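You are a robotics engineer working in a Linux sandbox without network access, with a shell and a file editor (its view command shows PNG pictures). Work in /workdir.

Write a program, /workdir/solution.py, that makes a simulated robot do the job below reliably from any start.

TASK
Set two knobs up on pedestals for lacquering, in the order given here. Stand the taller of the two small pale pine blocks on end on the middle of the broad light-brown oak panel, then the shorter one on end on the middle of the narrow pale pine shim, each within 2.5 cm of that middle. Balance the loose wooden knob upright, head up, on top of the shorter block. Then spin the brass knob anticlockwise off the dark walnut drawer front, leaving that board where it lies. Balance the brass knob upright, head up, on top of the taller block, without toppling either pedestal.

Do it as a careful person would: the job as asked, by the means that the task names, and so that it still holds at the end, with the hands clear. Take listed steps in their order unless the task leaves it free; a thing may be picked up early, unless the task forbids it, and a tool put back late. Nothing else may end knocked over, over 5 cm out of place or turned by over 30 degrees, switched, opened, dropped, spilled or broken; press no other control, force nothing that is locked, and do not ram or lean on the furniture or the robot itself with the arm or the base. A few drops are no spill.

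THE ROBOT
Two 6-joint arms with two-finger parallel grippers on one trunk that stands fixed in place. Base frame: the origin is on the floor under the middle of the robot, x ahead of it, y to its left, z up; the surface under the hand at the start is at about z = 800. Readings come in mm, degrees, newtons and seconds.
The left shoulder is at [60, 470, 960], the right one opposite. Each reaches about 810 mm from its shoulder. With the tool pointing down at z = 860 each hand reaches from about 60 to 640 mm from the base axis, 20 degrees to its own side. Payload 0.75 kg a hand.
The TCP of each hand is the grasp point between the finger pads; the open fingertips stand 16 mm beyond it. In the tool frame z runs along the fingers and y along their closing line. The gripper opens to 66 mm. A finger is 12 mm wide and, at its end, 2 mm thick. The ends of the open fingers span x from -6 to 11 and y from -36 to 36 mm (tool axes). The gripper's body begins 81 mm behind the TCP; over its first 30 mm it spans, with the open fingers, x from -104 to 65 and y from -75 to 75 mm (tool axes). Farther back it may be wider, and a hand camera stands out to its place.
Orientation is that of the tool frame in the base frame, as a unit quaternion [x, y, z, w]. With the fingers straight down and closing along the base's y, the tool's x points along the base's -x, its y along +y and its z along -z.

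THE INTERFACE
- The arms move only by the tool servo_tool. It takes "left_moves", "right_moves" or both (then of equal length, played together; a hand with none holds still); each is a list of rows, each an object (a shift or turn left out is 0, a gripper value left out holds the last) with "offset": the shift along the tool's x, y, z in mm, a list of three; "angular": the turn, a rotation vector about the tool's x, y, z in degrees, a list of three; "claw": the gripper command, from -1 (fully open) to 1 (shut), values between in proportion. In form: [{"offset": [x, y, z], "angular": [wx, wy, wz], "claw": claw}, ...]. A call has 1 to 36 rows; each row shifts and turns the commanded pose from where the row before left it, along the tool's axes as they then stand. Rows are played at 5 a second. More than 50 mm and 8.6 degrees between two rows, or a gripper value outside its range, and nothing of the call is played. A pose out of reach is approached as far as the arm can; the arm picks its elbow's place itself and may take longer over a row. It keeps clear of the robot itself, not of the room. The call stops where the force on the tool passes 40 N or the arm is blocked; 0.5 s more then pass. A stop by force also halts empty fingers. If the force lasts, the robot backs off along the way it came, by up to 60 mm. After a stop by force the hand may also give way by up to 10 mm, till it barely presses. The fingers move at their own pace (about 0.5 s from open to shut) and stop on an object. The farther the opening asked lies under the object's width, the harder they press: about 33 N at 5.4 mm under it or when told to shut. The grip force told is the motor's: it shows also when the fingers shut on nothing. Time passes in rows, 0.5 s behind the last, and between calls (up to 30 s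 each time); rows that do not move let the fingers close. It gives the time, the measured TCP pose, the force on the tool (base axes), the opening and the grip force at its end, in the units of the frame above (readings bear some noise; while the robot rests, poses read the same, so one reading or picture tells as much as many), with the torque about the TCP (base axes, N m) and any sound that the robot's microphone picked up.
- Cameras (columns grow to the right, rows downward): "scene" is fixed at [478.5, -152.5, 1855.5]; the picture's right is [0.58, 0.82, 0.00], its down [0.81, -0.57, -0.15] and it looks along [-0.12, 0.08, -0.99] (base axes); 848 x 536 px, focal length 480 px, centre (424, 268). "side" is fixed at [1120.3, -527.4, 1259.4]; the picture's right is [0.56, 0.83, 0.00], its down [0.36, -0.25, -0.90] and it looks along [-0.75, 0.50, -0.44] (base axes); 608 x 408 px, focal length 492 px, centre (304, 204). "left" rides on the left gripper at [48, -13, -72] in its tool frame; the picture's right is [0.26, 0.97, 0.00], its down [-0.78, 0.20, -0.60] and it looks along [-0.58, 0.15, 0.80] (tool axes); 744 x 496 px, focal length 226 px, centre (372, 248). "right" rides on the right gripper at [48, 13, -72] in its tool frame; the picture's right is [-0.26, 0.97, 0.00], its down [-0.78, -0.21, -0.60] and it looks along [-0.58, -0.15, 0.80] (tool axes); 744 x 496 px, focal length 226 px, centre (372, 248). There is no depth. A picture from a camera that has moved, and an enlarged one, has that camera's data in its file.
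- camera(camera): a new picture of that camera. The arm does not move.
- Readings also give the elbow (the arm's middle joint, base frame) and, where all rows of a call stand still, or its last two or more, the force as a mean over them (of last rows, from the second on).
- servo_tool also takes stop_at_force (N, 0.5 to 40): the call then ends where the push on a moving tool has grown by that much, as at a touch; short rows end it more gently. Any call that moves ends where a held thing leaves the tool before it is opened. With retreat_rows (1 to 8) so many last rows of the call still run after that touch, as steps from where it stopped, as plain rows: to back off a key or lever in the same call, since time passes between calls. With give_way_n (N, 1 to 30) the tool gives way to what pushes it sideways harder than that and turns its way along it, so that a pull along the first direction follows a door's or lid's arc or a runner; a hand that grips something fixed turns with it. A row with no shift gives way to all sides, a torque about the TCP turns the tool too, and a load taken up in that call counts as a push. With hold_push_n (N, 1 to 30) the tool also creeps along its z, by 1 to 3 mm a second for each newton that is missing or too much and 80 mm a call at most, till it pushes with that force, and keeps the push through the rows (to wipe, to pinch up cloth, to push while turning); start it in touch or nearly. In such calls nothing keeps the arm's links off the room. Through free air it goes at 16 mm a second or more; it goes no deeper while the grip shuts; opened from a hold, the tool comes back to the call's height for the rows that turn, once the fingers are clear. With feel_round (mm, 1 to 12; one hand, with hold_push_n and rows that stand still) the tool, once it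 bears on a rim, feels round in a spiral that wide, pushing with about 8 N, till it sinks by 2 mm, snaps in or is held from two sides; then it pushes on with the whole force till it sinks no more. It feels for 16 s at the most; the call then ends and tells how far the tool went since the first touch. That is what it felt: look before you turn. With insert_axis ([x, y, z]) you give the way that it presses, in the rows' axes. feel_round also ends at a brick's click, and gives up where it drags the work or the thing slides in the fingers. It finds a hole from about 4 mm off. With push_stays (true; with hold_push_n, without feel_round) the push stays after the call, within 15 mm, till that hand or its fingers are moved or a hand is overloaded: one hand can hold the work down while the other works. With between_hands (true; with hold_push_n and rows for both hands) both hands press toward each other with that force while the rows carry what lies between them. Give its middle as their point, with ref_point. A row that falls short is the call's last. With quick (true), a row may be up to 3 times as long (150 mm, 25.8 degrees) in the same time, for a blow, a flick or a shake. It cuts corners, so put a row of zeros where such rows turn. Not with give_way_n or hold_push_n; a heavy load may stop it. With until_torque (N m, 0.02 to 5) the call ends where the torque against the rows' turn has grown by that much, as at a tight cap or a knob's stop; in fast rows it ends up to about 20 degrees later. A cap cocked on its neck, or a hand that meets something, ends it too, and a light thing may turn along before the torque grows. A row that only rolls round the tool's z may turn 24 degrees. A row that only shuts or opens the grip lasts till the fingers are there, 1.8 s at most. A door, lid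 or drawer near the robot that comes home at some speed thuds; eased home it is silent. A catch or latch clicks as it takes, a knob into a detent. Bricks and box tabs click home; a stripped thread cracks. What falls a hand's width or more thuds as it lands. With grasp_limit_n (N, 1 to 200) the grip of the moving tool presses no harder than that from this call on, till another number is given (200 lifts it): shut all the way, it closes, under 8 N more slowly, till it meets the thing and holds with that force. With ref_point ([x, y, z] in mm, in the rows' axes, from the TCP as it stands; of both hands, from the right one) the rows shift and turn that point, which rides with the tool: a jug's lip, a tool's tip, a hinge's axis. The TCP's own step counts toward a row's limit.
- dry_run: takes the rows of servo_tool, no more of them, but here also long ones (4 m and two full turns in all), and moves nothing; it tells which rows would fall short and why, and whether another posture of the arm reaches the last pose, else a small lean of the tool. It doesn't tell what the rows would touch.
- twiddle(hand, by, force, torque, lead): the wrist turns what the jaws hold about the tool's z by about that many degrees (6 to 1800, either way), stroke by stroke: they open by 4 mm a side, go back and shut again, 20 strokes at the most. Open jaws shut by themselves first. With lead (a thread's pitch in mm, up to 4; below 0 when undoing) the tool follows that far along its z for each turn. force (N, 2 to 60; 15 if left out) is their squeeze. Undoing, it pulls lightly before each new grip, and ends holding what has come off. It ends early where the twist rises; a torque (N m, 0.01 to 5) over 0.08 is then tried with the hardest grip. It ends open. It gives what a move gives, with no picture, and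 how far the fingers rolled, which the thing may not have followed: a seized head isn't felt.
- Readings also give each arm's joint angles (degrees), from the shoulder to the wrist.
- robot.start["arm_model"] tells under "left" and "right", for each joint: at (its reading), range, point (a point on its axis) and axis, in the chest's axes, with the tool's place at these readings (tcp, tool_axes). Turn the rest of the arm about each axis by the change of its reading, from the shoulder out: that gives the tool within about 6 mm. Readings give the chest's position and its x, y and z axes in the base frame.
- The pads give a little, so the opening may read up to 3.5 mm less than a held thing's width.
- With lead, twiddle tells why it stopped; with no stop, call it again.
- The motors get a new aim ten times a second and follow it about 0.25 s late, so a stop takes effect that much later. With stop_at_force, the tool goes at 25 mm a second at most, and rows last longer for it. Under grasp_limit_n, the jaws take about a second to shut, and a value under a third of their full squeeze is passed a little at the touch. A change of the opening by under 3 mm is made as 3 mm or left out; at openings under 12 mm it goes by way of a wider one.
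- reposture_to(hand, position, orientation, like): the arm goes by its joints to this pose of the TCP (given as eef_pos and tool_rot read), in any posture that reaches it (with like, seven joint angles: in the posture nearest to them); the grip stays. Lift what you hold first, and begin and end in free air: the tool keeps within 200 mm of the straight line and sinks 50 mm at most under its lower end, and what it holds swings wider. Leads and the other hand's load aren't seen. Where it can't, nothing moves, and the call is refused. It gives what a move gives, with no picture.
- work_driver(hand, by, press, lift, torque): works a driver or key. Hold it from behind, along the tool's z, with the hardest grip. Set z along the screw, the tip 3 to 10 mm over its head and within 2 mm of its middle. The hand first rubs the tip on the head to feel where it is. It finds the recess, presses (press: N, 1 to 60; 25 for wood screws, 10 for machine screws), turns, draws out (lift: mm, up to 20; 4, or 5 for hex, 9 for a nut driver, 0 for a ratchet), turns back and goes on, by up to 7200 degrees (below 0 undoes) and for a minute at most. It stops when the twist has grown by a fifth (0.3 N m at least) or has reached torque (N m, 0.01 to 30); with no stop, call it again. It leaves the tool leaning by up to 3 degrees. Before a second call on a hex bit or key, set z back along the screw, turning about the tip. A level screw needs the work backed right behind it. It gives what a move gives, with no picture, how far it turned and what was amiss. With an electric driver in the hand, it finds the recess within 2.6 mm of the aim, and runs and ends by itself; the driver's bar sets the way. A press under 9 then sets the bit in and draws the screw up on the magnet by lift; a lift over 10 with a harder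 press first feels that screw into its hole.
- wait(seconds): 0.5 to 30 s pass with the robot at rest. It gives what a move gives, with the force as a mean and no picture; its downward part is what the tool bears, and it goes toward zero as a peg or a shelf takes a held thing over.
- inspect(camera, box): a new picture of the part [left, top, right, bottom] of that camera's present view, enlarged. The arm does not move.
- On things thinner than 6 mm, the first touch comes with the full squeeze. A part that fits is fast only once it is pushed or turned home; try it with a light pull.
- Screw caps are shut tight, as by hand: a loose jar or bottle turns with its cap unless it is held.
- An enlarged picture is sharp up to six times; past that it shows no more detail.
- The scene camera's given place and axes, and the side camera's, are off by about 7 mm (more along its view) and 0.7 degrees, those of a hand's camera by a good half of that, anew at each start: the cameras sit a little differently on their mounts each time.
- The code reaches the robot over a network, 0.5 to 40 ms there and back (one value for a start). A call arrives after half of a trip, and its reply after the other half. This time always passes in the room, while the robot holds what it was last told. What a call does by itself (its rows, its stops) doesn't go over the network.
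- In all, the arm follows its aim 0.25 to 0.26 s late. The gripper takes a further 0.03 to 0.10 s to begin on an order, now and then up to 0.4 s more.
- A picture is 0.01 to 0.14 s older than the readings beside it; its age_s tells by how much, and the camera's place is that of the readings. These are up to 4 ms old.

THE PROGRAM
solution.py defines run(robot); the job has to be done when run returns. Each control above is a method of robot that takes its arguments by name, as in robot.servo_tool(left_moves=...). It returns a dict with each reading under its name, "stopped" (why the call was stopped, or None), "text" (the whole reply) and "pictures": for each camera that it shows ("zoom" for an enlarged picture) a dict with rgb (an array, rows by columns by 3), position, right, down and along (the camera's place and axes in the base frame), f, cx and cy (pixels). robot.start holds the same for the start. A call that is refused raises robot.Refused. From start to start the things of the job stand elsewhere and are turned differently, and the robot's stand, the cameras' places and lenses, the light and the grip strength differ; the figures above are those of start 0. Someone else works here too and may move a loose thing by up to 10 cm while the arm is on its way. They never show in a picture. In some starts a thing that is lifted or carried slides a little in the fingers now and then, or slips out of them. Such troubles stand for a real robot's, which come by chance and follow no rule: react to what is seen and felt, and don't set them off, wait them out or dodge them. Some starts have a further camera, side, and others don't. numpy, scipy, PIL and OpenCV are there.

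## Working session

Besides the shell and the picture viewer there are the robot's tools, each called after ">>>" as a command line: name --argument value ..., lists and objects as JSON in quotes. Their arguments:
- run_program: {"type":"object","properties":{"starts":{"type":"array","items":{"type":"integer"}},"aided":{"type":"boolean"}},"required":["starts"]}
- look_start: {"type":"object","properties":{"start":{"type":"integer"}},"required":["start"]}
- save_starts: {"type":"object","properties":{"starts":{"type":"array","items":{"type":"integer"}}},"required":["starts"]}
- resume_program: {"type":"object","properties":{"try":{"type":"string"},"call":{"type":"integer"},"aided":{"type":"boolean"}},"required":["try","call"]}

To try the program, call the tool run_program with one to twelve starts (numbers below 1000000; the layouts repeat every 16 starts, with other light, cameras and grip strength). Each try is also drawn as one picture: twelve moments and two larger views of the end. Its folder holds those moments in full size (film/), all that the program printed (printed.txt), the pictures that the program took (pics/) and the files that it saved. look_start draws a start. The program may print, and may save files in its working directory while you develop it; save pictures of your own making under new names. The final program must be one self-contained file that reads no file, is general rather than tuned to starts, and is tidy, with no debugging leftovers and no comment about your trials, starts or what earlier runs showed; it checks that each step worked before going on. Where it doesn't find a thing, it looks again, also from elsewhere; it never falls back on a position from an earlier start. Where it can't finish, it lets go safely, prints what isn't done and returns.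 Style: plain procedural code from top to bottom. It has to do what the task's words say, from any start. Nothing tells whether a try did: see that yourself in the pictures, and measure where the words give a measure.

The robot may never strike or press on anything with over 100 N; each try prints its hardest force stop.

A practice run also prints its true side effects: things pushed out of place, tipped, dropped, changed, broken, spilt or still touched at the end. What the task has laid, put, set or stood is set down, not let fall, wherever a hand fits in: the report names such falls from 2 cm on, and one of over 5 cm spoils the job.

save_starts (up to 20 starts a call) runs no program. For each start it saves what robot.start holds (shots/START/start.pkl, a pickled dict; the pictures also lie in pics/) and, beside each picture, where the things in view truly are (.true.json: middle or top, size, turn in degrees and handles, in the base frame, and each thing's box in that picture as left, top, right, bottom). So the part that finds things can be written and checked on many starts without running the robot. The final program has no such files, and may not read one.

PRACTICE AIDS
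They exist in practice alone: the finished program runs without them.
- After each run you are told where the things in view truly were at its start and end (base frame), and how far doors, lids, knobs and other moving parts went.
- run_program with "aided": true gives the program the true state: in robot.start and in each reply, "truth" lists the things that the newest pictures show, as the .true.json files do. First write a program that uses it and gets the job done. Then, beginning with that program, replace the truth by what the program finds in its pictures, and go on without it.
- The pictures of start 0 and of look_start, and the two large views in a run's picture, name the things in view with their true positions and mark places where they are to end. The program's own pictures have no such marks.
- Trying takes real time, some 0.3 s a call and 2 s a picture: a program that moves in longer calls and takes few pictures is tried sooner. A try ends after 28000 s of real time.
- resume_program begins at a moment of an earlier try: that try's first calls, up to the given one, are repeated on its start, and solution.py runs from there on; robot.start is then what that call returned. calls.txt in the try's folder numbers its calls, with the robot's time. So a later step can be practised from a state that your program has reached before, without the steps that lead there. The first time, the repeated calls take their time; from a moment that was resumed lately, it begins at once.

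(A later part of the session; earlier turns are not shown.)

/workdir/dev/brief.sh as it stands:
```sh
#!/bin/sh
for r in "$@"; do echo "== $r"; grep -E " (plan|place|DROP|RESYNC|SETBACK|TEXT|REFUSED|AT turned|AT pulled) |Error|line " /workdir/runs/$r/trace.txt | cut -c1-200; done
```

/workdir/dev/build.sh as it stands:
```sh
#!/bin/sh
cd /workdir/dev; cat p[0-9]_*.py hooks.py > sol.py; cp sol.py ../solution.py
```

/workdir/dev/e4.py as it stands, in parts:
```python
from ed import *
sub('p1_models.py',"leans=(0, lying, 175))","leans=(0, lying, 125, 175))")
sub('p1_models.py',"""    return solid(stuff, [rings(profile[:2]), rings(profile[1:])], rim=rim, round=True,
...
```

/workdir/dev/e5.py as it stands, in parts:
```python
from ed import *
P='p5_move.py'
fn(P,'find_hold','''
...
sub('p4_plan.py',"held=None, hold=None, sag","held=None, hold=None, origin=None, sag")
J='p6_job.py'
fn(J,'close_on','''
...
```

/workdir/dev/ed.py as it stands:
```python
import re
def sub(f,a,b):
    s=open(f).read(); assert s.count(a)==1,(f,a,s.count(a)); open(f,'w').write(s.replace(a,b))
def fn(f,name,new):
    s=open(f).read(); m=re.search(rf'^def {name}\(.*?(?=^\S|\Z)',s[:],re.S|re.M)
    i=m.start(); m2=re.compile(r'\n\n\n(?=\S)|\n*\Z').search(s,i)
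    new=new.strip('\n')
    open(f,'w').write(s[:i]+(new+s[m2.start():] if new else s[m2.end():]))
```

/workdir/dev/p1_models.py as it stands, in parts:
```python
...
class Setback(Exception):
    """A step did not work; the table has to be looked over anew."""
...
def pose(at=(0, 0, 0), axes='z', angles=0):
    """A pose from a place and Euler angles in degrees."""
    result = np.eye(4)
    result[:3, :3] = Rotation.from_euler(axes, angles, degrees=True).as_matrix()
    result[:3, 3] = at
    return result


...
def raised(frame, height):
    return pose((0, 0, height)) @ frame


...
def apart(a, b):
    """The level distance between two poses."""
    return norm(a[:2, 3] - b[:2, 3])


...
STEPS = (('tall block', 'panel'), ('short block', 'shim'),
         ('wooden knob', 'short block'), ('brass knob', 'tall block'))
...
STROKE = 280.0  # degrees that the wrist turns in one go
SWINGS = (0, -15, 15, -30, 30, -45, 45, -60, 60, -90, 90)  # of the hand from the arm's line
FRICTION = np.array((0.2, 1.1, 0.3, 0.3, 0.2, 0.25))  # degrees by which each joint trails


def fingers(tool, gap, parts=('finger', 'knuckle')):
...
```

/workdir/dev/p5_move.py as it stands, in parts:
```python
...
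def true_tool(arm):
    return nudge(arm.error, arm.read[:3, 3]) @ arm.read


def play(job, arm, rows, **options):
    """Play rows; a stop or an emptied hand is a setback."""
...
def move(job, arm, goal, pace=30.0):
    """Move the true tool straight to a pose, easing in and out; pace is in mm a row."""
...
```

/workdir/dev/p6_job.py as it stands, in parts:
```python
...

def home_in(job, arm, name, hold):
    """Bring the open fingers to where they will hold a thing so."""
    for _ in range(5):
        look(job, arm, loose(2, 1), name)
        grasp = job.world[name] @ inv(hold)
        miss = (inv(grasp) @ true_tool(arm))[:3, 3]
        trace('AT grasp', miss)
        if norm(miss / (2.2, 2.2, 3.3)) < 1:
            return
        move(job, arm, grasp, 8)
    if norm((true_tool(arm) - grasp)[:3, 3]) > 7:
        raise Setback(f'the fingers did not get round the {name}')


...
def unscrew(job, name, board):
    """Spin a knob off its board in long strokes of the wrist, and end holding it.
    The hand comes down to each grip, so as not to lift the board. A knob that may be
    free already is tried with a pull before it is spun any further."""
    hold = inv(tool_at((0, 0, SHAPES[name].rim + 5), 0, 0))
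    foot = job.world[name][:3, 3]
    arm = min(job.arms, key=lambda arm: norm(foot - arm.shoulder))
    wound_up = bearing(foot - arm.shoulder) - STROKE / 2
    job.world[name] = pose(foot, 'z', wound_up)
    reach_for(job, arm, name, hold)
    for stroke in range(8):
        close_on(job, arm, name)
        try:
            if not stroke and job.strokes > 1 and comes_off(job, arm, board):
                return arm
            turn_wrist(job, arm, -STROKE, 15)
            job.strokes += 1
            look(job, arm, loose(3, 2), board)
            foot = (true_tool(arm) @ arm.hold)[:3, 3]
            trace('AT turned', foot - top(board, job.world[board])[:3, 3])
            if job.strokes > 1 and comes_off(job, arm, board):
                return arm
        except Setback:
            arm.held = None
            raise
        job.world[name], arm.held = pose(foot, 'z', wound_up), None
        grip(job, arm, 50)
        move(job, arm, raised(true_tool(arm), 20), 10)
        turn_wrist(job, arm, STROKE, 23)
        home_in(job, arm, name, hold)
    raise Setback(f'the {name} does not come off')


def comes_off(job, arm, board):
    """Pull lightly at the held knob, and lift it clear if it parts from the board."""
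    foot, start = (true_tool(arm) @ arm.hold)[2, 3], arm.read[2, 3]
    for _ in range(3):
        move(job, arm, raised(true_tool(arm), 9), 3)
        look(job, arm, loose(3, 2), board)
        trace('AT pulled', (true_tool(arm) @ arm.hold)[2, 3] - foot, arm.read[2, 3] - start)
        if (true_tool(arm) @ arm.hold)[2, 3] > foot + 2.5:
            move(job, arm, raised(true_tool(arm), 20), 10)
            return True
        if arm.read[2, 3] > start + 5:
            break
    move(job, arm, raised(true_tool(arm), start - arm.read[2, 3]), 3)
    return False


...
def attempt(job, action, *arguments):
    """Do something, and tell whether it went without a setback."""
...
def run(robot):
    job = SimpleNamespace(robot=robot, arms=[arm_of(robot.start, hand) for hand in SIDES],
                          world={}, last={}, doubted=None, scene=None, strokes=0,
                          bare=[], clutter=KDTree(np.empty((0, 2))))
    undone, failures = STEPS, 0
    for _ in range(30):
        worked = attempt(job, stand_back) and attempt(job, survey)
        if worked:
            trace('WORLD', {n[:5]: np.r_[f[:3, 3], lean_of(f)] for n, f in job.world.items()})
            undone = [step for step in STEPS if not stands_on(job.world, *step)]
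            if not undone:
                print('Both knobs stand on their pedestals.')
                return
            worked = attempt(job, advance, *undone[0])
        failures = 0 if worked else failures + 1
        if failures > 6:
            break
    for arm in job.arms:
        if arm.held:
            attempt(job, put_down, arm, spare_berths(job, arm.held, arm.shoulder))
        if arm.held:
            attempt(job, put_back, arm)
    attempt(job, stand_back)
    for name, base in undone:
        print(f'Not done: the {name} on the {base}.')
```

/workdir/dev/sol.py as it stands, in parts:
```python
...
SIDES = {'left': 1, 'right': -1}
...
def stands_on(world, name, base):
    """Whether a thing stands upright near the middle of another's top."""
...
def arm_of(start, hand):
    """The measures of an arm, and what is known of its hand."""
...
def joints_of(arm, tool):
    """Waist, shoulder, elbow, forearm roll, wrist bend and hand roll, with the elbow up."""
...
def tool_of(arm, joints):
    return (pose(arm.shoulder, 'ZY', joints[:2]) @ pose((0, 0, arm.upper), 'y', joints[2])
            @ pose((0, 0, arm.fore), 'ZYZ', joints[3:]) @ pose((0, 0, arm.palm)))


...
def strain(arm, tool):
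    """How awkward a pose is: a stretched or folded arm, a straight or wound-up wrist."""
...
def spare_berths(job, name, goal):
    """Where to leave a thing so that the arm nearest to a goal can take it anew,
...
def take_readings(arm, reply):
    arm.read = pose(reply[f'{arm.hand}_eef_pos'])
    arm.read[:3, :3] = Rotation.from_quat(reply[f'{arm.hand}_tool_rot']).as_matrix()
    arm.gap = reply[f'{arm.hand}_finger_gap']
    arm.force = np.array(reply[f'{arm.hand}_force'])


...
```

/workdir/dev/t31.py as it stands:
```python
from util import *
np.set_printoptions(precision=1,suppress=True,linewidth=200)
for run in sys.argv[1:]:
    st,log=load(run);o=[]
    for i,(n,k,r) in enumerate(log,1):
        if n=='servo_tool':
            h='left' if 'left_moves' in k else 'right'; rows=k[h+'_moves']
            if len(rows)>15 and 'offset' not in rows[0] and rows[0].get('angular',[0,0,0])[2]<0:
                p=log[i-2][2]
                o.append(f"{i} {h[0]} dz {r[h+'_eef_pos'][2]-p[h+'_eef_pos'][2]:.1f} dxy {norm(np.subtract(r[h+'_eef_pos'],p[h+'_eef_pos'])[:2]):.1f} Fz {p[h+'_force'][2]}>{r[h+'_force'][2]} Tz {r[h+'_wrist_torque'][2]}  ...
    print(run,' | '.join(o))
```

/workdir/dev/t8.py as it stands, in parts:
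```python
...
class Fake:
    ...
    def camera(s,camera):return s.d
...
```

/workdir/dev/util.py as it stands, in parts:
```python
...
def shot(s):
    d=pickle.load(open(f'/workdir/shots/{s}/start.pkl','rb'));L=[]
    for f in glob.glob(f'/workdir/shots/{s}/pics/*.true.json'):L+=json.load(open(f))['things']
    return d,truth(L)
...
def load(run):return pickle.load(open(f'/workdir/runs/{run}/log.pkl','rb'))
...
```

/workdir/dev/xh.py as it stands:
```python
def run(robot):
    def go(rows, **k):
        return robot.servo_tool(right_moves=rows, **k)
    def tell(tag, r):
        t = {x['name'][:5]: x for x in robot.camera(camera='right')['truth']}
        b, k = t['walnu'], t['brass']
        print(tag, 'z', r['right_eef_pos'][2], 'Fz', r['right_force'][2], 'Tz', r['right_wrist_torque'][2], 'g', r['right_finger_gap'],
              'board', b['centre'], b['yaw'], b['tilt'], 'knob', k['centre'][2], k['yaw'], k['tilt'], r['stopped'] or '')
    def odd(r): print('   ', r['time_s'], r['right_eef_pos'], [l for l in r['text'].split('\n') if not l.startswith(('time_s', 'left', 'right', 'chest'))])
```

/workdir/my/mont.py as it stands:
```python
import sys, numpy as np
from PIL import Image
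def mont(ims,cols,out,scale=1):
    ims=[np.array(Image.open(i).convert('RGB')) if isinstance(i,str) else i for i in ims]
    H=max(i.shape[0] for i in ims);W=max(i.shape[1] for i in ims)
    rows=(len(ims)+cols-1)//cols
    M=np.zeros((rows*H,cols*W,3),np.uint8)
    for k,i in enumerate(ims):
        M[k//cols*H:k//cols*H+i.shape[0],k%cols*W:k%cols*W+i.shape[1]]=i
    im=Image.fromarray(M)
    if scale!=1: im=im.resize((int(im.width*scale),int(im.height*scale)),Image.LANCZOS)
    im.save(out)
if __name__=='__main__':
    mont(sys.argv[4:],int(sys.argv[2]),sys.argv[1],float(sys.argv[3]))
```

```bash
cd /workdir/dev; cat > x6.py <<'E'
from PIL import Image
def run(robot):
    print(robot.start['text'])
    r = robot.wait(seconds=0.5); print(r['text'])
    for c in ('left', 'scene'):
        r = robot.camera(camera=c)
    print([(t['name'], t['centre']) for t in r['truth']])
E
cp x6.py ../solution.py; ./brief.sh 027_start289; ls ../runs/024_start289 ../runs/024_start289/pics | head -70
```

```text
== 027_start289
#11 plan tall block 1 1.44 right 40 66 -0 [1.6 39.9 86.5 46.6 62.1 -114.5]
#21 place panel [699.2 -348.1 880.5] 40.03 [10.8 52.8 59.0 -0.0 28.2 0.0]
#42 plan short block 1 1.67 right 40 66 0 [61.0 65.2 42.6 -25.8 37.7 40.1]
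#52 place shim [565.4 -73.1 857.3] 40.17 [45.1 57.4 55.0 -37.3 39.8 60.3]
#71 plan wooden knob 1 14.01 right 50 66 0 [48.9 77.4 25.4 19.7 29.3 -25.4]
#83 place short block [566.4 -72.0 895.8] 49.94 [46.7 52.6 61.2 -54.0 36.2 75.1]
#112 AT turned [0.4 0.1 3.7]
#123 AT turned [0.9 -0.1 4.7]
#125 AT pulled 5.87 5.88
#126 place drawer front [454.9 -176.9 845.0] 0.23 [36.7 46.1 69.0 -0.2 65.0 0.2]
#143 plan brass knob 1 3.13 right 40 66 0 [47.9 35.6 98.3 -62.0 32.9 98.4]
#153 place tall block [698.2 -346.5 914.3] 39.98 [10.9 50.2 56.9 0.1 32.9 0.2]
../runs/024_start289:
calls.txt
film
film.png
pics
printed.txt
solution.py

../runs/024_start289/pics:
000_left.json
000_left.png
000_right.json
000_right.png
000_scene.json
000_scene.png
000_side.json
000_side.png
002_left.json
002_left.png
006_right.json
006_right.png
009_scene.json
009_scene.png
010_zoom.json
010_zoom.png
011_zoom.json
011_zoom.png
012_zoom.json
012_zoom.png
013_zoom.json
013_zoom.png
016_right.json
016_right.png
018_right.json
018_right.png
020_right.json
020_right.png
023_right.json
023_right.png
029_right.json
029_right.png
032_right.json
032_right.png
034_right.json
034_right.png
036_right.json
036_right.png
038_right.json
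038_right.png
045_scene.json
045_scene.png
046_zoom.json
046_zoom.png
047_zoom.json
047_zoom.png
048_zoom.json
048_zoom.png
049_zoom.json
049_zoom.png
052_right.json
052_right.png
054_right.json
054_right.png
056_right.json
056_right.png
059_right.json
059_right.png
061_right.json
061_right.png
063_right.json
```

>>> resume_program --try "024_start289" --call 98 --aided true

```text
start 289: the program ran to its end; ended at 130 s after 3 calls; force stops 1, the hardest at 40 N; side effects: none; picture: runs/028_start289/film.png
truly, at the start (base frame, mm): pine block middle [500.0, -341.0, 835.0], turned 1.0 degrees; oak panel middle [702.0, -358.0, 808.0], turned -161.0 degrees; pine block middle [435.0, 87.0, 825.0], turned -143.0 degrees; pine shim middle [567.0, -84.0, 807.0], turned 97.0 degrees; large oak knob middle [520.0, 100.0, 820.0], turned -59.0 degrees; walnut drawer front middle [420.0, -120.0, 810.0], turned -90.0 degrees; brass knob middle [420.0, -120.0, 836.0], turned -90.0 degrees; sanding sleeve middle [497.0, -600.0, 820.0], turned 10.0 degrees; sanding sleeve middle [474.0, -728.0, 820.0], turned 35.0 degrees
truly, at the end (base frame, mm): pine block middle [702.0, -359.0, 851.0], turned -79.0 degrees; oak panel middle [702.0, -358.0, 808.0], turned -162.0 degrees; pine block middle [568.0, -83.0, 839.0], turned -111.0 degrees; pine shim middle [567.0, -84.0, 807.0], turned 97.0 degrees; large oak knob middle [568.0, -81.0, 884.0], turned -20.0 degrees; walnut drawer front middle [420.0, -120.0, 810.0], turned -90.0 degrees; brass knob middle [420.0, -120.0, 836.0], turned -90.0 degrees; sanding sleeve middle [497.0, -600.0, 820.0], turned 10.0 degrees; sanding sleeve middle [474.0, -728.0, 820.0], turned 35.0 degrees
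time_s: 128.6
left_eef_pos: [561.5, -80.2, 904.1]
left_tool_rot: [0.363, 0.799, -0.159, 0.452]
left_force: [-20.5, 25.6, 0.8]
left_wrist_torque: [-0.38, -0.18, -0.1]
left_finger_gap: 65.6
left_grip_force: 0.0
left_joint angles: [48.7, 56.8, 0.0, 45.2, -11.4, 21.2, 8.2]
left_elbow: [247.1, 256.9, 1073.9]
right_eef_pos: [304.3, -574.4, 1039.7]
right_tool_rot: [0.122, 0.992, 0.031, -0.018]
right_force: [-4.2, 3.6, -4.0]
right_wrist_torque: [-0.14, -0.27, -0.03]
right_finger_gap: 66.0
right_grip_force: 0.1
right_joint angles: [-25.3, -15.5, 0.0, 110.5, 2.7, 88.1, -11.5]
right_elbow: [39.9, -460.0, 1265.1]
left joints allow a turn about the tool's z of: [180.0, -160.0]
chest position: [0.1, -0.0, 960.0]
chest axes: [[1.0, 0.0, 0.0], [0.0, 1.0, 0.0], [0.0, 0.0, 1.0]]
stops so far: 1, the hardest at 40 N
stopped in row 4 (left hand): the force on the tool passed its limit at 40 N (the readings are from after the stop); the commanded pose is now the measured one
time_s: 129.6
left_eef_pos: [562.2, -80.6, 902.6]
left_tool_rot: [0.363, 0.799, -0.159, 0.452]
left_force: [-19.6, 27.5, 1.7]
left_mean force: [-20.79, 27.04, 1.39]
left_wrist_torque: [-0.34, -0.14, -0.08]
left_finger_gap: 65.6
left_grip_force: 0.0
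left_joint angles: [48.7, 57.1, 0.0, 44.9, -11.4, 21.2, 8.2]
left_elbow: [247.0, 256.1, 1073.0]
right_eef_pos: [304.3, -574.5, 1039.8]
right_tool_rot: [0.122, 0.992, 0.031, -0.018]
right_force: [-4.7, 2.1, -4.5]
right_mean force: [-3.88, 2.73, -4.17]
right_wrist_torque: [-0.11, -0.29, -0.02]
right_finger_gap: 66.0
right_grip_force: 0.1
right_joint angles: [-25.3, -15.5, 0.0, 110.4, 2.7, 88.2, -11.5]
right_elbow: [39.9, -460.0, 1265.1]
chest position: [0.1, -0.0, 960.0]
chest axes: [[1.0, 0.0, 0.0], [0.0, 1.0, 0.0], [0.0, 0.0, 1.0]]
stops so far: 1, the hardest at 40 N
[('pine block', [702.0, -359.0, 851.0]), ('oak panel', [702.0, -358.0, 808.0]), ('pine block', [568.0, -83.0, 839.0]), ('pine shim', [567.0, -84.0, 807.0]), ('large oak knob', [568.0, -81.0, 884.0]), ('walnut drawer front', [420.0, -120.0, 810.0]), ('brass knob', [420.0, -120.0, 836.0]), ('sanding sleeve', [497.0, -600.0, 820.0]), ('sanding sleeve', [474.0, -728.0, 820.0])]
```

```bash
cd /workdir/dev; ./build.sh; cat util.py | head -30; ls ../runs/028_start289/film ../runs/028_start289/pics; ls ../runs/*/log.pkl | wc -l; du -sh ../runs
```

```text
import sys,pickle,json,glob,time; sys.path.insert(0,'/workdir/my')
from mont import mont
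import sol; from sol import *
NM={'oak panel':'panel','pine shim':'shim','large oak knob':'wooden knob','walnut drawer front':'drawer front','brass knob':'brass knob'}
def truth(L):
    o={}
    for t in L:
        n=NM.get(t['name'])
        if t['name']=='pine block':n='tall block' if max(t['size'])>60 else 'short block'
        if n:o[n]=pose([*t['centre'][:2],t['foot_top_z'][0]],'z',t['yaw'])
    return o
def shot(s):
    d=pickle.load(open(f'/workdir/shots/{s}/start.pkl','rb'));L=[]
    for f in glob.glob(f'/workdir/shots/{s}/pics/*.true.json'):L+=json.load(open(f))['things']
    return d,truth(L)
def draw(view,things,col=(0,255,0),im=None):
    im=np.clip(view.sharp*1.3,0,255).astype(np.uint8) if im is None else im
    for n,f in things.items():
        P=outline(view,n,f,things,300)[0];im[cells(view,project(view,P))]=col
    return im
def fk(m,q):
    T=np.eye(4)
    for i in range(7):
        T=T@nudge(np.r_[0,0,0,np.array(m['axis'][i])*(q[i]-m['at'][i])],np.array(m['point'][i]))
    E=pose(m['tcp']);E[:3,:3]=Rotation.from_matrix(np.array(m['tool_axes']).T).as_matrix()
    return pose((0,0,960))@T@E
def ik(m,T,q):
    from scipy.optimize import least_squares
    f=lambda q:(lambda D:np.r_[D[:3,3],turn_of(D)*3,q[2]])(inv(T)@fk(m,q))
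    return least_squares(f,q).x
../runs/028_start289/film:
00_0s.png
01_12s.png
02_26s.png
03_37s.png
04_50s.png
05_65s.png
06_71s.png
07_84s.png
08_95s.png
09_111s.png
10_126s.png
11_130s.png

../runs/028_start289/pics:
120_left.json
120_left.png
121_scene.json
121_scene.png
85
15G	../runs
```

View /workdir/runs/028_start289/film.png

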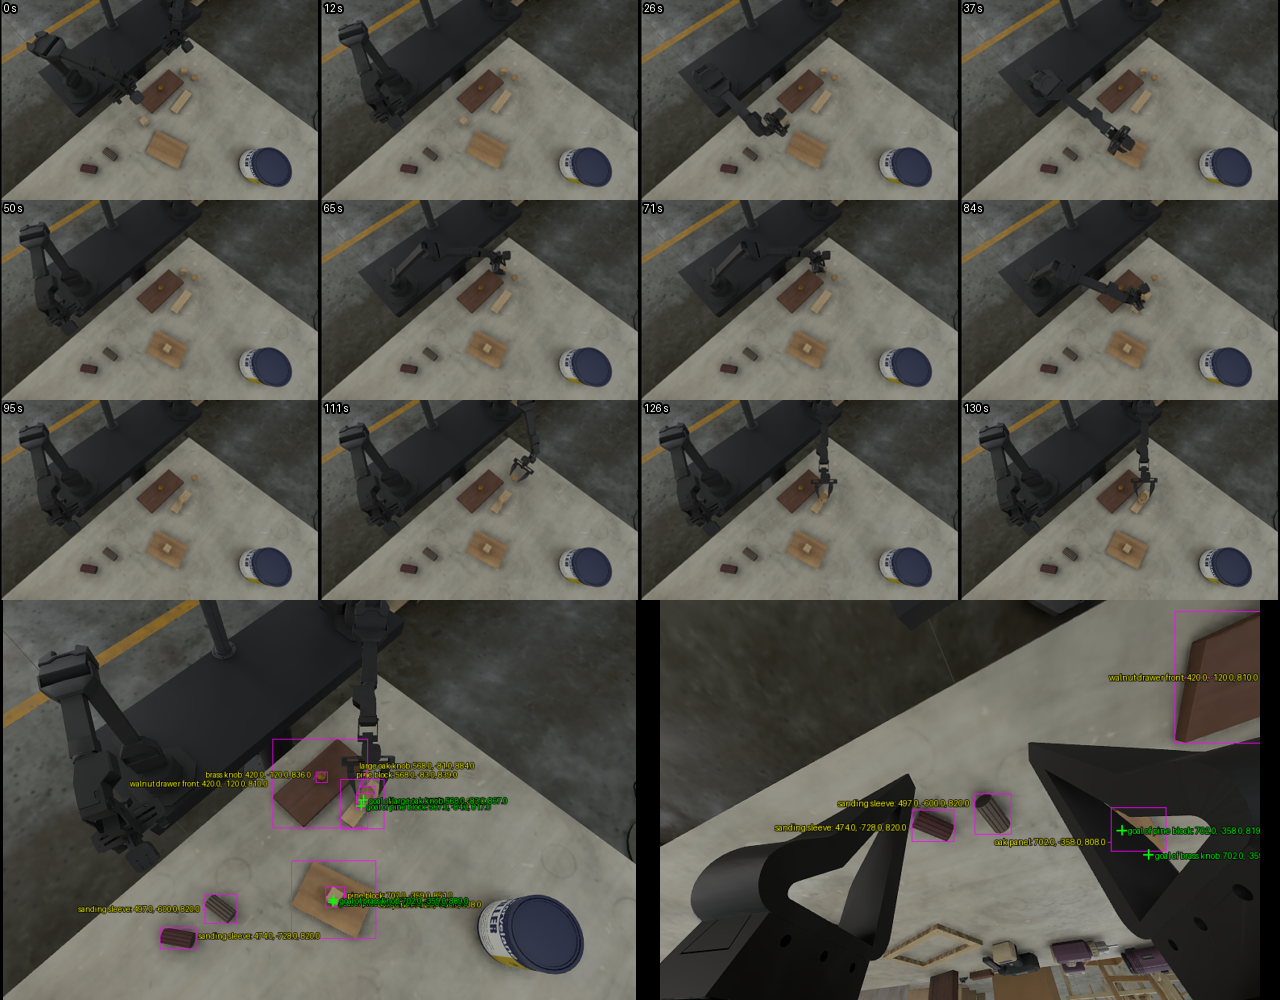

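```bash
cd /workdir/dev; df -h /workdir | tail -1; cat > t33.py <<'E'
from util import *
import os
rows=[]
for f in sorted(glob.glob('/workdir/runs/*/log.pkl')):
    run=f.split('/')[-2]
    if int(run[:3])<9: continue
    try: st,log=pickle.load(open(f,'rb'))
    except Exception: continue
    if 'arm_model' not in st: continue
    arms={h:arm_of(st,h) for h in SIDES}
    for i,(n,k,r) in enumerate(log,1):
        if n=='servo_tool' and isinstance(r,dict):
            h='left' if 'left_moves' in k else 'right'; a=arms[h]; take_readings(a,r)
            q=joints_of(a,a.read)
            J=np.array([(tool_of(a,q+np.eye(6)[j]*0.01)-tool_of(a,q))[:3,3]/np.radians(0.01) for j in range(6)]).T
            s=np.linalg.svd(J)[1]
            rows.append((int(run[:3]),int(run.split('start')[1]),i,s[2],norm(a.force),norm(a.read[:3,3]-a.shoulder),*q,strain(a,a.read)))
R=np.array(rows);np.save('forces.npy',R)
E
time python t33.py; python - <<'E'
import numpy as np
np.set_printoptions(precision=1,suppress=True,linewidth=200)
R=np.load('/workdir/dev/forces.npy');print(len(R))
for lo in range(560,780,20):
    m=(R[:,5]>=lo)&(R[:,5]<lo+20)
    if m.any():print(lo,m.sum(),np.percentile(R[m,4],[50,90,99,100]),np.percentile(R[m,3],[0,50,100]),np.percentile(np.minimum(R[m,12],99),[10,50,90]))
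print(R[np.argsort(-R[:,4])[:14]])
E
```

```text
/dev/vda        252G   17G   65G  21% /
7924
560 370 [ 9.5 23.1 31.5 37.4] [221.1 249.6 256.7] [0.  0.2 3.4]
580 277 [ 9.8 22.6 37.2 39.6] [214.3 241.7 248.7] [0.  0.1 8.4]
600 242 [ 8.3 21.9 25.3 27.8] [213.9 234.5 240.8] [0.  0.1 0.7]
620 207 [10.5 24.8 27.9 33.6] [189.  220.7 231.8] [0.  0.1 0.8]
640 274 [15.7 25.5 28.4 31.5] [184.6 209.2 221. ] [0.  0.2 0.8]
660 446 [ 9.7 24.4 29.6 39. ] [170.4 196.7 209.2] [0.3 0.7 1.7]
680 201 [12.7 25.8 28.8 29.3] [161.6 181.6 194.6] [0.9 1.9 3.3]
700 171 [ 8.6 25.5 30.3 32.1] [152.4 175.9 180.9] [2.1 3.1 4.7]
720 7 [11.5 33.2 33.7 33.8] [146.3 149.3 152.1] [99. 99. 99.]
740 6 [ 7.6 15.3 19.1 19.6] [142.8 143.4 145.2] [ 8.2 99.  99. ]
[[ 22.   32.  202.  240.8  39.6 583.   55.1  64.4  28.2  -5.   86.9 138.6   inf]
 [  9.    9.  160.  201.3  39.  672.4  19.9  62.5  26.   -0.1  61.2   1.9   inf]
 [ 22.   32.  204.  242.5  38.6 585.1  55.   63.9  32.1  -5.8  83.  138.    inf]
 [ 22.   32.  200.  233.5  37.8 584.1  55.6  65.8  19.1  -6.3  93.9 136.8   inf]
 [  9.    9.  164.  201.9  37.6 673.9  19.7  61.7  32.3   0.6  54.8   1.4   inf]
 [ 22.   32.  170.  239.9  37.4 576.6  57.5  62.6  25.   -6.4  91.5 137.    inf]
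 [ 22.   32.  190.  237.3  37.  567.1  56.4  62.5  19.6  -3.3  98.3  60.2   inf]
 [ 14.   18.  180.  241.6  37.  588.2  51.8  65.5  32.   -1.6  82.1 139.    inf]
 [ 10.   16.  111.  242.6  36.5 558.9  57.5  62.2  24.3  -4.9  97.1 136.    inf]
 [ 22.   32.  172.  246.8  36.3 575.3  56.6  61.   34.4  -5.1  83.6 138.8   inf]
 [ 22.   32.  215.  242.4  36.  583.3  54.9  63.8  30.9  -5.3  84.5 136.4   inf]
 [ 14.   18.  162.  239.4  35.4 575.8  52.4  64.1  23.9  -1.9  92.6 138.5   inf]
 [ 15.   36.   99.  257.5  34.6 553.5  56.7  56.3  44.1  -3.9  80.3 138.7   4.3]
 [ 22.   36.  107.  251.   34.6 556.2  57.7  58.6  33.8  -4.5  89.7 138.1   inf]]
real	0m21.136s
user	0m15.732s
sys	0m3.094s
```

```bash
cd /workdir/dev; cat xh.py > x7.py; cat >> x7.py <<'E'
    tell('start', robot.start)
    r = go([{'offset': [0, 0, 5]}] * 2 + [{}]); tell('down10', r)
    for n in (1, 1, 1, 2, 2, 4, 8):
        r = go([{'angular': [0, 0, -280 / 19]}] * n); tell(f'{n} {r["right_force"]}', r)
    r = go([{'offset': [0, 0, -5]}] * 2 + [{}]); tell('up10', r)
    r = go([{'claw': -0.5}, {}]); tell('open', r); odd(r)
E
cp x7.py ../solution.py
```

```text
(no output)
```

>>> resume_program --try "024_start306" --call 111 --aided true

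```text
start 306: the program ran to its end; ended at 160 s after 21 calls; force stops 0; side effects: none; picture: runs/029_start306/film.png
truly, at the start (base frame, mm): pine block middle [374.0, -308.0, 835.0], turned 158.0 degrees; oak panel middle [669.0, -125.0, 808.0], turned -114.0 degrees; pine block middle [347.0, 214.0, 825.0], turned -99.0 degrees; pine shim middle [690.0, 178.0, 807.0], turned -75.0 degrees; large oak knob middle [483.0, 273.0, 820.0], turned 144.0 degrees; walnut drawer front middle [420.0, -20.0, 810.0], turned -90.0 degrees; brass knob middle [420.0, -20.0, 836.0], turned -90.0 degrees; sanding sleeve middle [497.0, -500.0, 820.0], turned 10.0 degrees
truly, at the end (base frame, mm): pine block middle [670.0, -123.0, 851.0], turned -165.0 degrees; oak panel middle [669.0, -125.0, 808.0], turned -114.0 degrees; pine block middle [690.0, 179.0, 839.0], turned -27.0 degrees; pine shim middle [690.0, 178.0, 807.0], turned -75.0 degrees; large oak knob middle [690.0, 180.0, 884.0], turned 87.0 degrees; walnut drawer front middle [421.0, -19.0, 810.0], turned -90.0 degrees; brass knob middle [421.0, -19.0, 840.0], turned -170.0 degrees
start z 845.5 Fz 0.3 Tz 0.04 g 31.4 board [420.0, -20.0, 810.0] -90.0 0 knob 837.0 -90.0 0 
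down10 z 845.4 Fz 7.2 Tz -0.01 g 31.4 board [420.0, -20.0, 810.0] -90.0 0 knob 836.0 -90.0 0 
1 [11.4, 17.3, 7.3] z 845.5 Fz 7.3 Tz -0.08 g 31.4 board [420.0, -20.0, 810.0] -90.0 0 knob 837.0 -76.0 0 
1 [-12.1, -14.5, 0.1] z 845.7 Fz 0.1 Tz -0.04 g 31.4 board [420.0, -20.0, 810.0] -90.0 0 knob 837.0 -61.0 0 
1 [-17.2, -20.4, -0.1] z 845.9 Fz -0.1 Tz 0.02 g 31.4 board [420.0, -20.0, 810.0] -90.0 0 knob 837.0 -46.0 0 
2 [0.5, 1.9, 4.4] z 846.0 Fz 4.4 Tz -0.05 g 31.4 board [421.0, -19.0, 810.0] -90.0 0 knob 837.0 -17.0 0 
2 [14.3, 19.0, 8.8] z 846.2 Fz 8.8 Tz -0.05 g 31.4 board [421.0, -19.0, 810.0] -90.0 0 knob 838.0 13.0 0 
4 [5.9, 7.6, 5.1] z 846.4 Fz 5.1 Tz -0.04 g 31.4 board [422.0, -19.0, 810.0] -90.0 0 knob 838.0 71.0 0 
8 [14.6, 18.3, 7.5] z 847.5 Fz 7.5 Tz -0.05 g 31.0 board [422.0, -19.0, 810.0] -90.0 0 knob 840.0 -171.0 0 
up10 z 847.6 Fz -4.2 Tz -0.01 g 31.0 board [421.0, -19.0, 810.0] -90.0 0 knob 840.0 -170.0 0 
open z 847.6 Fz 0.0 Tz 0.02 g 49.0 board [421.0, -19.0, 810.0] -90.0 0 knob 840.0 -170.0 0 
    159.9 [423.2, -19.4, 847.6] []
```

```bash
cd /workdir/dev; cat p3_survey.py | sed -n 150,222p; python t31.py 022_start21 022_start24 022_start32 022_start36 022_start37 022_start40 022_start43 022_start45 027_start289 | cut -c1-250; python - <<'E'
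from util import *
print([(s,shot(s)[1]['drawer front'][:2,3].tolist()) for s in range(16)])
E
```

```text
    job.world.update(best)
    return {name for weight, layout in layouts for name in best
            if weight > most - 0.12 and layout.get(name) is not best[name]}


def find_boards(job, view, before):
    """Add the boards that a picture shows to the world."""
    for name in BOARDS:
        if name not in job.world:
            merit, _, frame = max(sightings(view, name, before), key=first, default=(0, name, None))
            trace('board', name, merit)
            if merit > 0.5:
                job.world[name] = frame


def find_pieces(job, camera, view, spots, seen, before, doubtful):
    """Look for the blocks and knobs in enlarged pictures: at some spots, then, while any is
    missing, at whatever else is wood or brass. Gives those that are still in doubt."""
    seen.append([])
    sought = doubtful | set(missing(job)) - set(BOARDS)
    world = {**before, **job.world}
    places = [(spot, spot) for spot in spots + patches(view, world)]
    places += [(middle(name, world[name]), None) for name in BOARDS if name in job.world]
    for count, (spot, focus) in enumerate(places):
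        if count >= len(spots) and not doubtful and not sought & set(missing(job)):
            break
        if focus is not None and any(norm((spot - other)[:2]) < 20 for other, _ in places[:count]):
            continue
        close = enlarged(job, camera, view, spot)
        if close is None:
            continue
        close.focus = focus
        for name, base in STEPS:
            for merit, _, frame in sightings(close, name, world) if name in sought else []:
                seen[-1].append((merit, name, frame))
                if name in KNOBS and stands_on({**world, name: frame}, name, base):
                    seen[-1].append((0.7 * merit, base, world[base]))  # hidden by its knob
        doubtful = settle(job, seen, before)
    trace('pieces', doubtful, [(n[:5], round(w, 2), f[:3, 3].round().tolist(), round(lean_of(f))) for n in sought for w, f in weigh(seen, n, before)])
    return doubtful


def same_way_up(name, frame, last):
    """A lying block's pose with the same end for its foot as at its last known pose;
    if it stood then, it has toppled away from there."""
    way = middle(name, frame) - last[:3, 3] if upright(last) else last[:3, 2]
    if upright(frame) or way[:2] @ frame[:2, 2] > 0:
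        return frame
    return top(name, frame) @ pose(axes='y', angles=180)


def map_table(job, view):
    """Note where the table is bare, and where dark things that are not part of the job lie."""
    grid = np.mgrid[200:900:10, -760:760:10, TABLE:TABLE + 1].T[0]
    pixels = project(view, grid)
    light = view.sharp[cells(view, pixels)][..., 1] * ((pixels > 0) & (pixels < view.size)).all(2)
    pale = light > 0.6 * np.percentile(light, 70)
    known = hidden(view.camera[:3, 3], grid.reshape(-1, 3), job.world).reshape(pale.shape)
    dark = ndimage.binary_opening(~pale & ~ndimage.binary_dilation(known, iterations=2))
    job.clutter = KDTree(grid[dark & ndimage.binary_fill_holes(~dark)][:, :2])
    room = 10 * ndimage.distance_transform_edt(pale & ~known)
    job.bare = grid[::5, ::5][room[::5, ::5] > 45]


def stands_on(world, name, base):
    """Whether a thing stands upright near the middle of another's top."""
    if name not in world or base not in world:
        return False
    offset = world[name][:3, 3] - top(base, world[base])[:3, 3]
    return (upright(world[name]) and upright(world[base]) and abs(offset[2]) < 8
            and norm(offset[:2]) < (18 if base in BOARDS else 11))


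022_start21 104 r dz 3.1 dxy 1.6 Fz 2.0>7.1 Tz -0.07 g 30.6>30.4 | 113 r dz 0.0 dxy 1.5 Fz 8.9>8.6 Tz -0.1 g 31.5>30.9 | 141 r dz -2.3 dxy 6.8 Fz 0.2>1.0 Tz 0.01 g 29.9>0.0 | 162 r dz 0.3 dxy 1.6 Fz 4.1>4.5 Tz -0.09 g 30.9>30.9 | 171 r dz -0.8 dxy 0.
022_start24 104 r dz 3.1 dxy 2.1 Fz 3.6>12.8 Tz -0.16 g 30.4>30.4 | 113 r dz 0.4 dxy 0.5 Fz 4.4>9.6 Tz -0.11 g 31.1>31.0 | 140 r dz -2.0 dxy 3.8 Fz 3.7>0.5 Tz 0.03 g 30.7>0.0 | 161 r dz 0.5 dxy 1.2 Fz 3.7>1.7 Tz -0.03 g 30.5>30.5 | 172 r dz -1.1 dxy 
022_start32 120 r dz 2.3 dxy 1.3 Fz -0.2>8.0 Tz -0.1 g 31.0>30.8 | 131 r dz -0.4 dxy 1.4 Fz 6.1>9.2 Tz -0.09 g 31.8>31.5 | 158 r dz -1.0 dxy 3.2 Fz 7.9>0.7 Tz 0.03 g 29.8>0.0 | 179 r dz -5.4 dxy 1.7 Fz 3.8>1.6 Tz -0.53 g 30.4>28.9 | 188 r dz 0.6 dxy 
022_start36 116 r dz 2.9 dxy 2.2 Fz 7.9>9.2 Tz -0.09 g 30.8>30.7 | 127 r dz 0.9 dxy 0.7 Fz 4.2>6.1 Tz -0.08 g 32.3>32.3
022_start37 104 r dz 2.7 dxy 0.9 Fz 6.1>6.4 Tz -0.1 g 30.5>30.5 | 113 r dz 0.7 dxy 0.9 Fz 10.0>9.0 Tz -0.02 g 31.6>31.6 | 140 r dz -1.0 dxy 3.9 Fz 2.5>1.7 Tz 0.06 g 29.4>0.0 | 161 r dz -0.9 dxy 1.6 Fz 6.6>5.6 Tz -0.03 g 31.3>30.5 | 170 r dz -0.3 dxy 
022_start40 115 r dz 2.5 dxy 2.4 Fz 9.3>9.6 Tz -0.07 g 31.1>30.9 | 124 r dz 0.7 dxy 1.3 Fz 8.3>6.8 Tz -0.09 g 31.2>31.1 | 226 r dz -1.3 dxy 1.6 Fz 3.7>3.0 Tz -0.06 g 30.7>30.0 | 235 r dz -0.2 dxy 1.7 Fz 4.6>6.0 Tz -0.04 g 31.6>31.4
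022_start43 105 l dz 2.7 dxy 1.5 Fz 4.7>6.7 Tz -0.06 g 28.1>28.1 | 120 l dz 1.1 dxy 0.9 Fz 0.6>0.9 Tz -0.06 g 29.2>29.2
022_start45 103 r dz 2.7 dxy 1.2 Fz 8.8>7.8 Tz -0.03 g 31.1>31.1 | 114 r dz 0.8 dxy 0.1 Fz 4.6>9.3 Tz -0.09 g 30.8>30.8 | 142 r dz -4.1 dxy 9.7 Fz 4.6>1.2 Tz -0.01 g 31.1>0.0 | 163 r dz 0.4 dxy 1.0 Fz 4.3>5.7 Tz -0.04 g 30.4>30.4 | 174 r dz 0.2 dxy 1
027_start289 111 r dz 1.2 dxy 0.4 Fz 2.4>5.9 Tz 0.04 g 30.3>29.8 | 122 r dz -0.2 dxy 1.1 Fz 2.4>6.7 Tz -0.05 g 29.9>29.6
[(0, [370.0, -20.0]), (1, [420.0, -120.0]), (2, [420.0, -20.0]), (3, [370.0, 30.0]), (4, [370.0, -20.0]), (5, [370.0, -70.0]), (6, [370.0, -70.0]), (7, [370.0, -70.0]), (8, [370.0, -70.0]), (9, [370.0, -70.0]), (10, [370.0, 30.0]), (11, [370.0, 30.0]), (12, [370.0, -20.0]), (13, [370.0, -70.0]), (14, [370.0, -20.0]), (15, [370.0, 30.0])]
```

```bash
cd /workdir/dev; mkdir -p old/c5; cp p?_*.py old/c5/; python - <<'E'
from ed import *
fn('p5_move.py','turn_wrist','''
def turn_wrist(job, arm, angle, pace, push=0):
    """Turn the last joint alone; pace is in degrees a row, and a downward push in N."""
    count = int(abs(angle) / pace) + 1
    sink = float(np.clip((push - arm.force[2]) / STIFFNESS, 0, 15)) if push else 0
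    arm.command = arm.command @ pose(angles=angle)
    play(job, arm, [{'offset': [0, 0, sink]}, {}, *[{'angular': [0, 0, angle / count]}] * count,
                    {}, {'offset': [0, 0, -sink]}])
''')
sub('p1_models.py',"# degrees by which each joint trails\n","# degrees by which each joint trails\nSTIFFNESS = 0.7  # N of push for each mm that the hand is aimed below what it touches\n")
sub('p6_job.py',"turn_wrist(job, arm, -STROKE, 15)","turn_wrist(job, arm, -STROKE, 15, push=10)")
sub('p6_job.py','''    The hand comes down to each grip, so as not to lift the board. A knob that may be
    free already is tried with a pull before it is spun any further."""''','''    The hand bears down as it turns, so that the board stays. A knob that may be
    free already is tried with a pull before it is spun any further."""''')
sub('p6_job.py','''            if not stroke and job.strokes > 1 and comes_off(job, arm, board):
                return arm
''','''            if not stroke and job.strokes > 1 and comes_off(job, arm, board):
                break
''')
sub('p6_job.py','''            if job.strokes > 1 and comes_off(job, arm, board):
                return arm
''','''            if job.strokes > 1 and comes_off(job, arm, board):
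                break
''')
sub('p6_job.py','''        home_in(job, arm, name, hold)
    raise Setback(f'the {name} does not come off')
''','''        home_in(job, arm, name, hold)
    else:
        raise Setback(f'the {name} does not come off')
    move(job, arm, raised(true_tool(arm), 20), 10)
    return arm
''')
sub('p6_job.py','''Pull lightly at the held knob, and lift it clear if it parts from the board.''','''Pull lightly at the held knob, and tell whether it parts from the board.''')
sub('p6_job.py','''            move(job, arm, raised(true_tool(arm), 20), 10)
            return True
''','''            return True
''')
sub('p6_job.py','''def run(robot):
    job = SimpleNamespace(robot=robot, arms=[arm_of(robot.start, hand) for hand in SIDES],
                          world={}, last={}, doubted=None, scene=None, strokes=0,
''','''def report(job, undone):
    """Print what is not done, or else that all is."""
    faults = [f'the {name} on the {base}' for name, base in undone]
    then, now = job.outset.get('drawer front'), job.world.get('drawer front')
    if then is not None and now is not None:
        if apart(then, now) > 50 or abs(then[:3, 0] @ now[:3, 1]) > 0.5:
            faults.append('leaving the drawer front where it lay')
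    print(f'Not done: {"; ".join(faults)}.' if faults else 'Both knobs stand on their pedestals.')


def run(robot):
    job = SimpleNamespace(robot=robot, arms=[arm_of(robot.start, hand) for hand in SIDES],
                          world={}, last={}, outset={}, doubted=None, scene=None, strokes=0,
''')
sub('p6_job.py','''            undone = [step for step in STEPS if not stands_on(job.world, *step)]
            if not undone:
                print('Both knobs stand on their pedestals.')
                return
''','''            job.outset = job.world | job.outset
            undone = [step for step in STEPS if not stands_on(job.world, *step)]
            if not undone:
                return report(job, undone)
''')
sub('p6_job.py','''    for name, base in undone:
        print(f'Not done: the {name} on the {base}.')''','''    return report(job, undone)''')
E
./build.sh; sed -n 48,100p p6_job.py; tail -45 p6_job.py; python -c "import sol"
```

```text
            reach_for(job, arm, name, hold, gap)
            close_on(job, arm, name)
            move(job, arm, raised(true_tool(arm), 30), 10)
            return arm
    raise Setback(f'the {name} is out of reach')


def unscrew(job, name, board):
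    """Spin a knob off its board in long strokes of the wrist, and end holding it.
    The hand bears down as it turns, so that the board stays. A knob that may be
    free already is tried with a pull before it is spun any further."""
    hold = inv(tool_at((0, 0, SHAPES[name].rim + 5), 0, 0))
    foot = job.world[name][:3, 3]
    arm = min(job.arms, key=lambda arm: norm(foot - arm.shoulder))
    wound_up = bearing(foot - arm.shoulder) - STROKE / 2
    job.world[name] = pose(foot, 'z', wound_up)
    reach_for(job, arm, name, hold)
    for stroke in range(8):
        close_on(job, arm, name)
        try:
            if not stroke and job.strokes > 1 and comes_off(job, arm, board):
                break
            turn_wrist(job, arm, -STROKE, 15, push=10)
            job.strokes += 1
            look(job, arm, loose(3, 2), board)
            foot = (true_tool(arm) @ arm.hold)[:3, 3]
            trace('AT turned', foot - top(board, job.world[board])[:3, 3])
            if job.strokes > 1 and comes_off(job, arm, board):
                break
        except Setback:
            arm.held = None
            raise
        job.world[name], arm.held = pose(foot, 'z', wound_up), None
        grip(job, arm, 50)
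        move(job, arm, raised(true_tool(arm), 20), 10)
        turn_wrist(job, arm, STROKE, 23)
        home_in(job, arm, name, hold)
    else:
        raise Setback(f'the {name} does not come off')
    move(job, arm, raised(true_tool(arm), 20), 10)
    return arm


def comes_off(job, arm, board):
    """Pull lightly at the held knob, and tell whether it parts from the board."""
    foot, start = (true_tool(arm) @ arm.hold)[2, 3], arm.read[2, 3]
    for _ in range(3):
        move(job, arm, raised(true_tool(arm), 9), 3)
        look(job, arm, loose(3, 2), board)
        trace('AT pulled', (true_tool(arm) @ arm.hold)[2, 3] - foot, arm.read[2, 3] - start)
        if (true_tool(arm) @ arm.hold)[2, 3] > foot + 2.5:
            return True
        if arm.read[2, 3] > start + 5:
def attempt(job, action, *arguments):
    """Do something, and tell whether it went without a setback."""
    try:
        action(job, *arguments)
    except (Setback, job.robot.Refused) as setback:
        print(f'Setback: {setback}.')
        trace('SETBACK', setback)
        return False
    return True


def report(job, undone):
    """Print what is not done, or else that all is."""
    faults = [f'the {name} on the {base}' for name, base in undone]
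    then, now = job.outset.get('drawer front'), job.world.get('drawer front')
    if then is not None and now is not None:
        if apart(then, now) > 50 or abs(then[:3, 0] @ now[:3, 1]) > 0.5:
            faults.append('leaving the drawer front where it lay')
    print(f'Not done: {"; ".join(faults)}.' if faults else 'Both knobs stand on their pedestals.')


def run(robot):
    job = SimpleNamespace(robot=robot, arms=[arm_of(robot.start, hand) for hand in SIDES],
                          world={}, last={}, outset={}, doubted=None, scene=None, strokes=0,
                          bare=[], clutter=KDTree(np.empty((0, 2))))
    undone, failures = STEPS, 0
    for _ in range(30):
        worked = attempt(job, stand_back) and attempt(job, survey)
        if worked:
            trace('WORLD', {n[:5]: np.r_[f[:3, 3], lean_of(f)] for n, f in job.world.items()})
            job.outset = job.world | job.outset
            undone = [step for step in STEPS if not stands_on(job.world, *step)]
            if not undone:
                return report(job, undone)
            worked = attempt(job, advance, *undone[0])
        failures = 0 if worked else failures + 1
        if failures > 6:
            break
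    for arm in job.arms:
        if arm.held:
            attempt(job, put_down, arm, spare_berths(job, arm.held, arm.shoulder))
        if arm.held:
            attempt(job, put_back, arm)
    attempt(job, stand_back)
    return report(job, undone)
```

```bash
cd /workdir/dev; python - <<'E'
from ed import *
sub('p6_job.py','''                return report(job, undone)
''','''                break
''')
sub('p6_job.py','''    for arm in job.arms:
        if arm.held:
            attempt(job, put_down, arm, spare_berths(job, arm.held, arm.shoulder))
        if arm.held:
            attempt(job, put_back, arm)
    attempt(job, stand_back)
    return report(job, undone)''','''    if undone:
        give_up(job)
    report(job, undone)''')
sub('p6_job.py','''def report(job, undone):''','''def give_up(job):
    """Leave whatever is still held somewhere safe, and take the hands away."""
    for arm in job.arms:
        if arm.held:
            attempt(job, put_down, arm, spare_berths(job, arm.held, arm.shoulder))
        if arm.held:
            attempt(job, put_back, arm)
    attempt(job, stand_back)


def report(job, undone):''')
E
sed -i "s/if len(rows)>15 and 'offset' not in rows\[0\] and rows\[0\].get('angular',\[0,0,0\])\[2\]<0:/if len(rows)>15 and 'offset' not in rows[2] and rows[2].get('angular',[0,0,0])[2]<0:/; s/Tz {r/F {norm(r[h+'_force']):.0f} sink {rows[0].get('offset',[0,0,0])[2]:.0f} Tz {r/" t31.py; ./build.sh; python -c "import sol"; python t31.py 027_start289
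```

```text
027_start289 111 r dz 1.2 dxy 0.4 Fz 2.4>5.9 F 6 sink 0 Tz 0.04 g 30.3>29.8 | 122 r dz -0.2 dxy 1.1 Fz 2.4>6.7 F 8 sink 0 Tz -0.05 g 29.9>29.6
```

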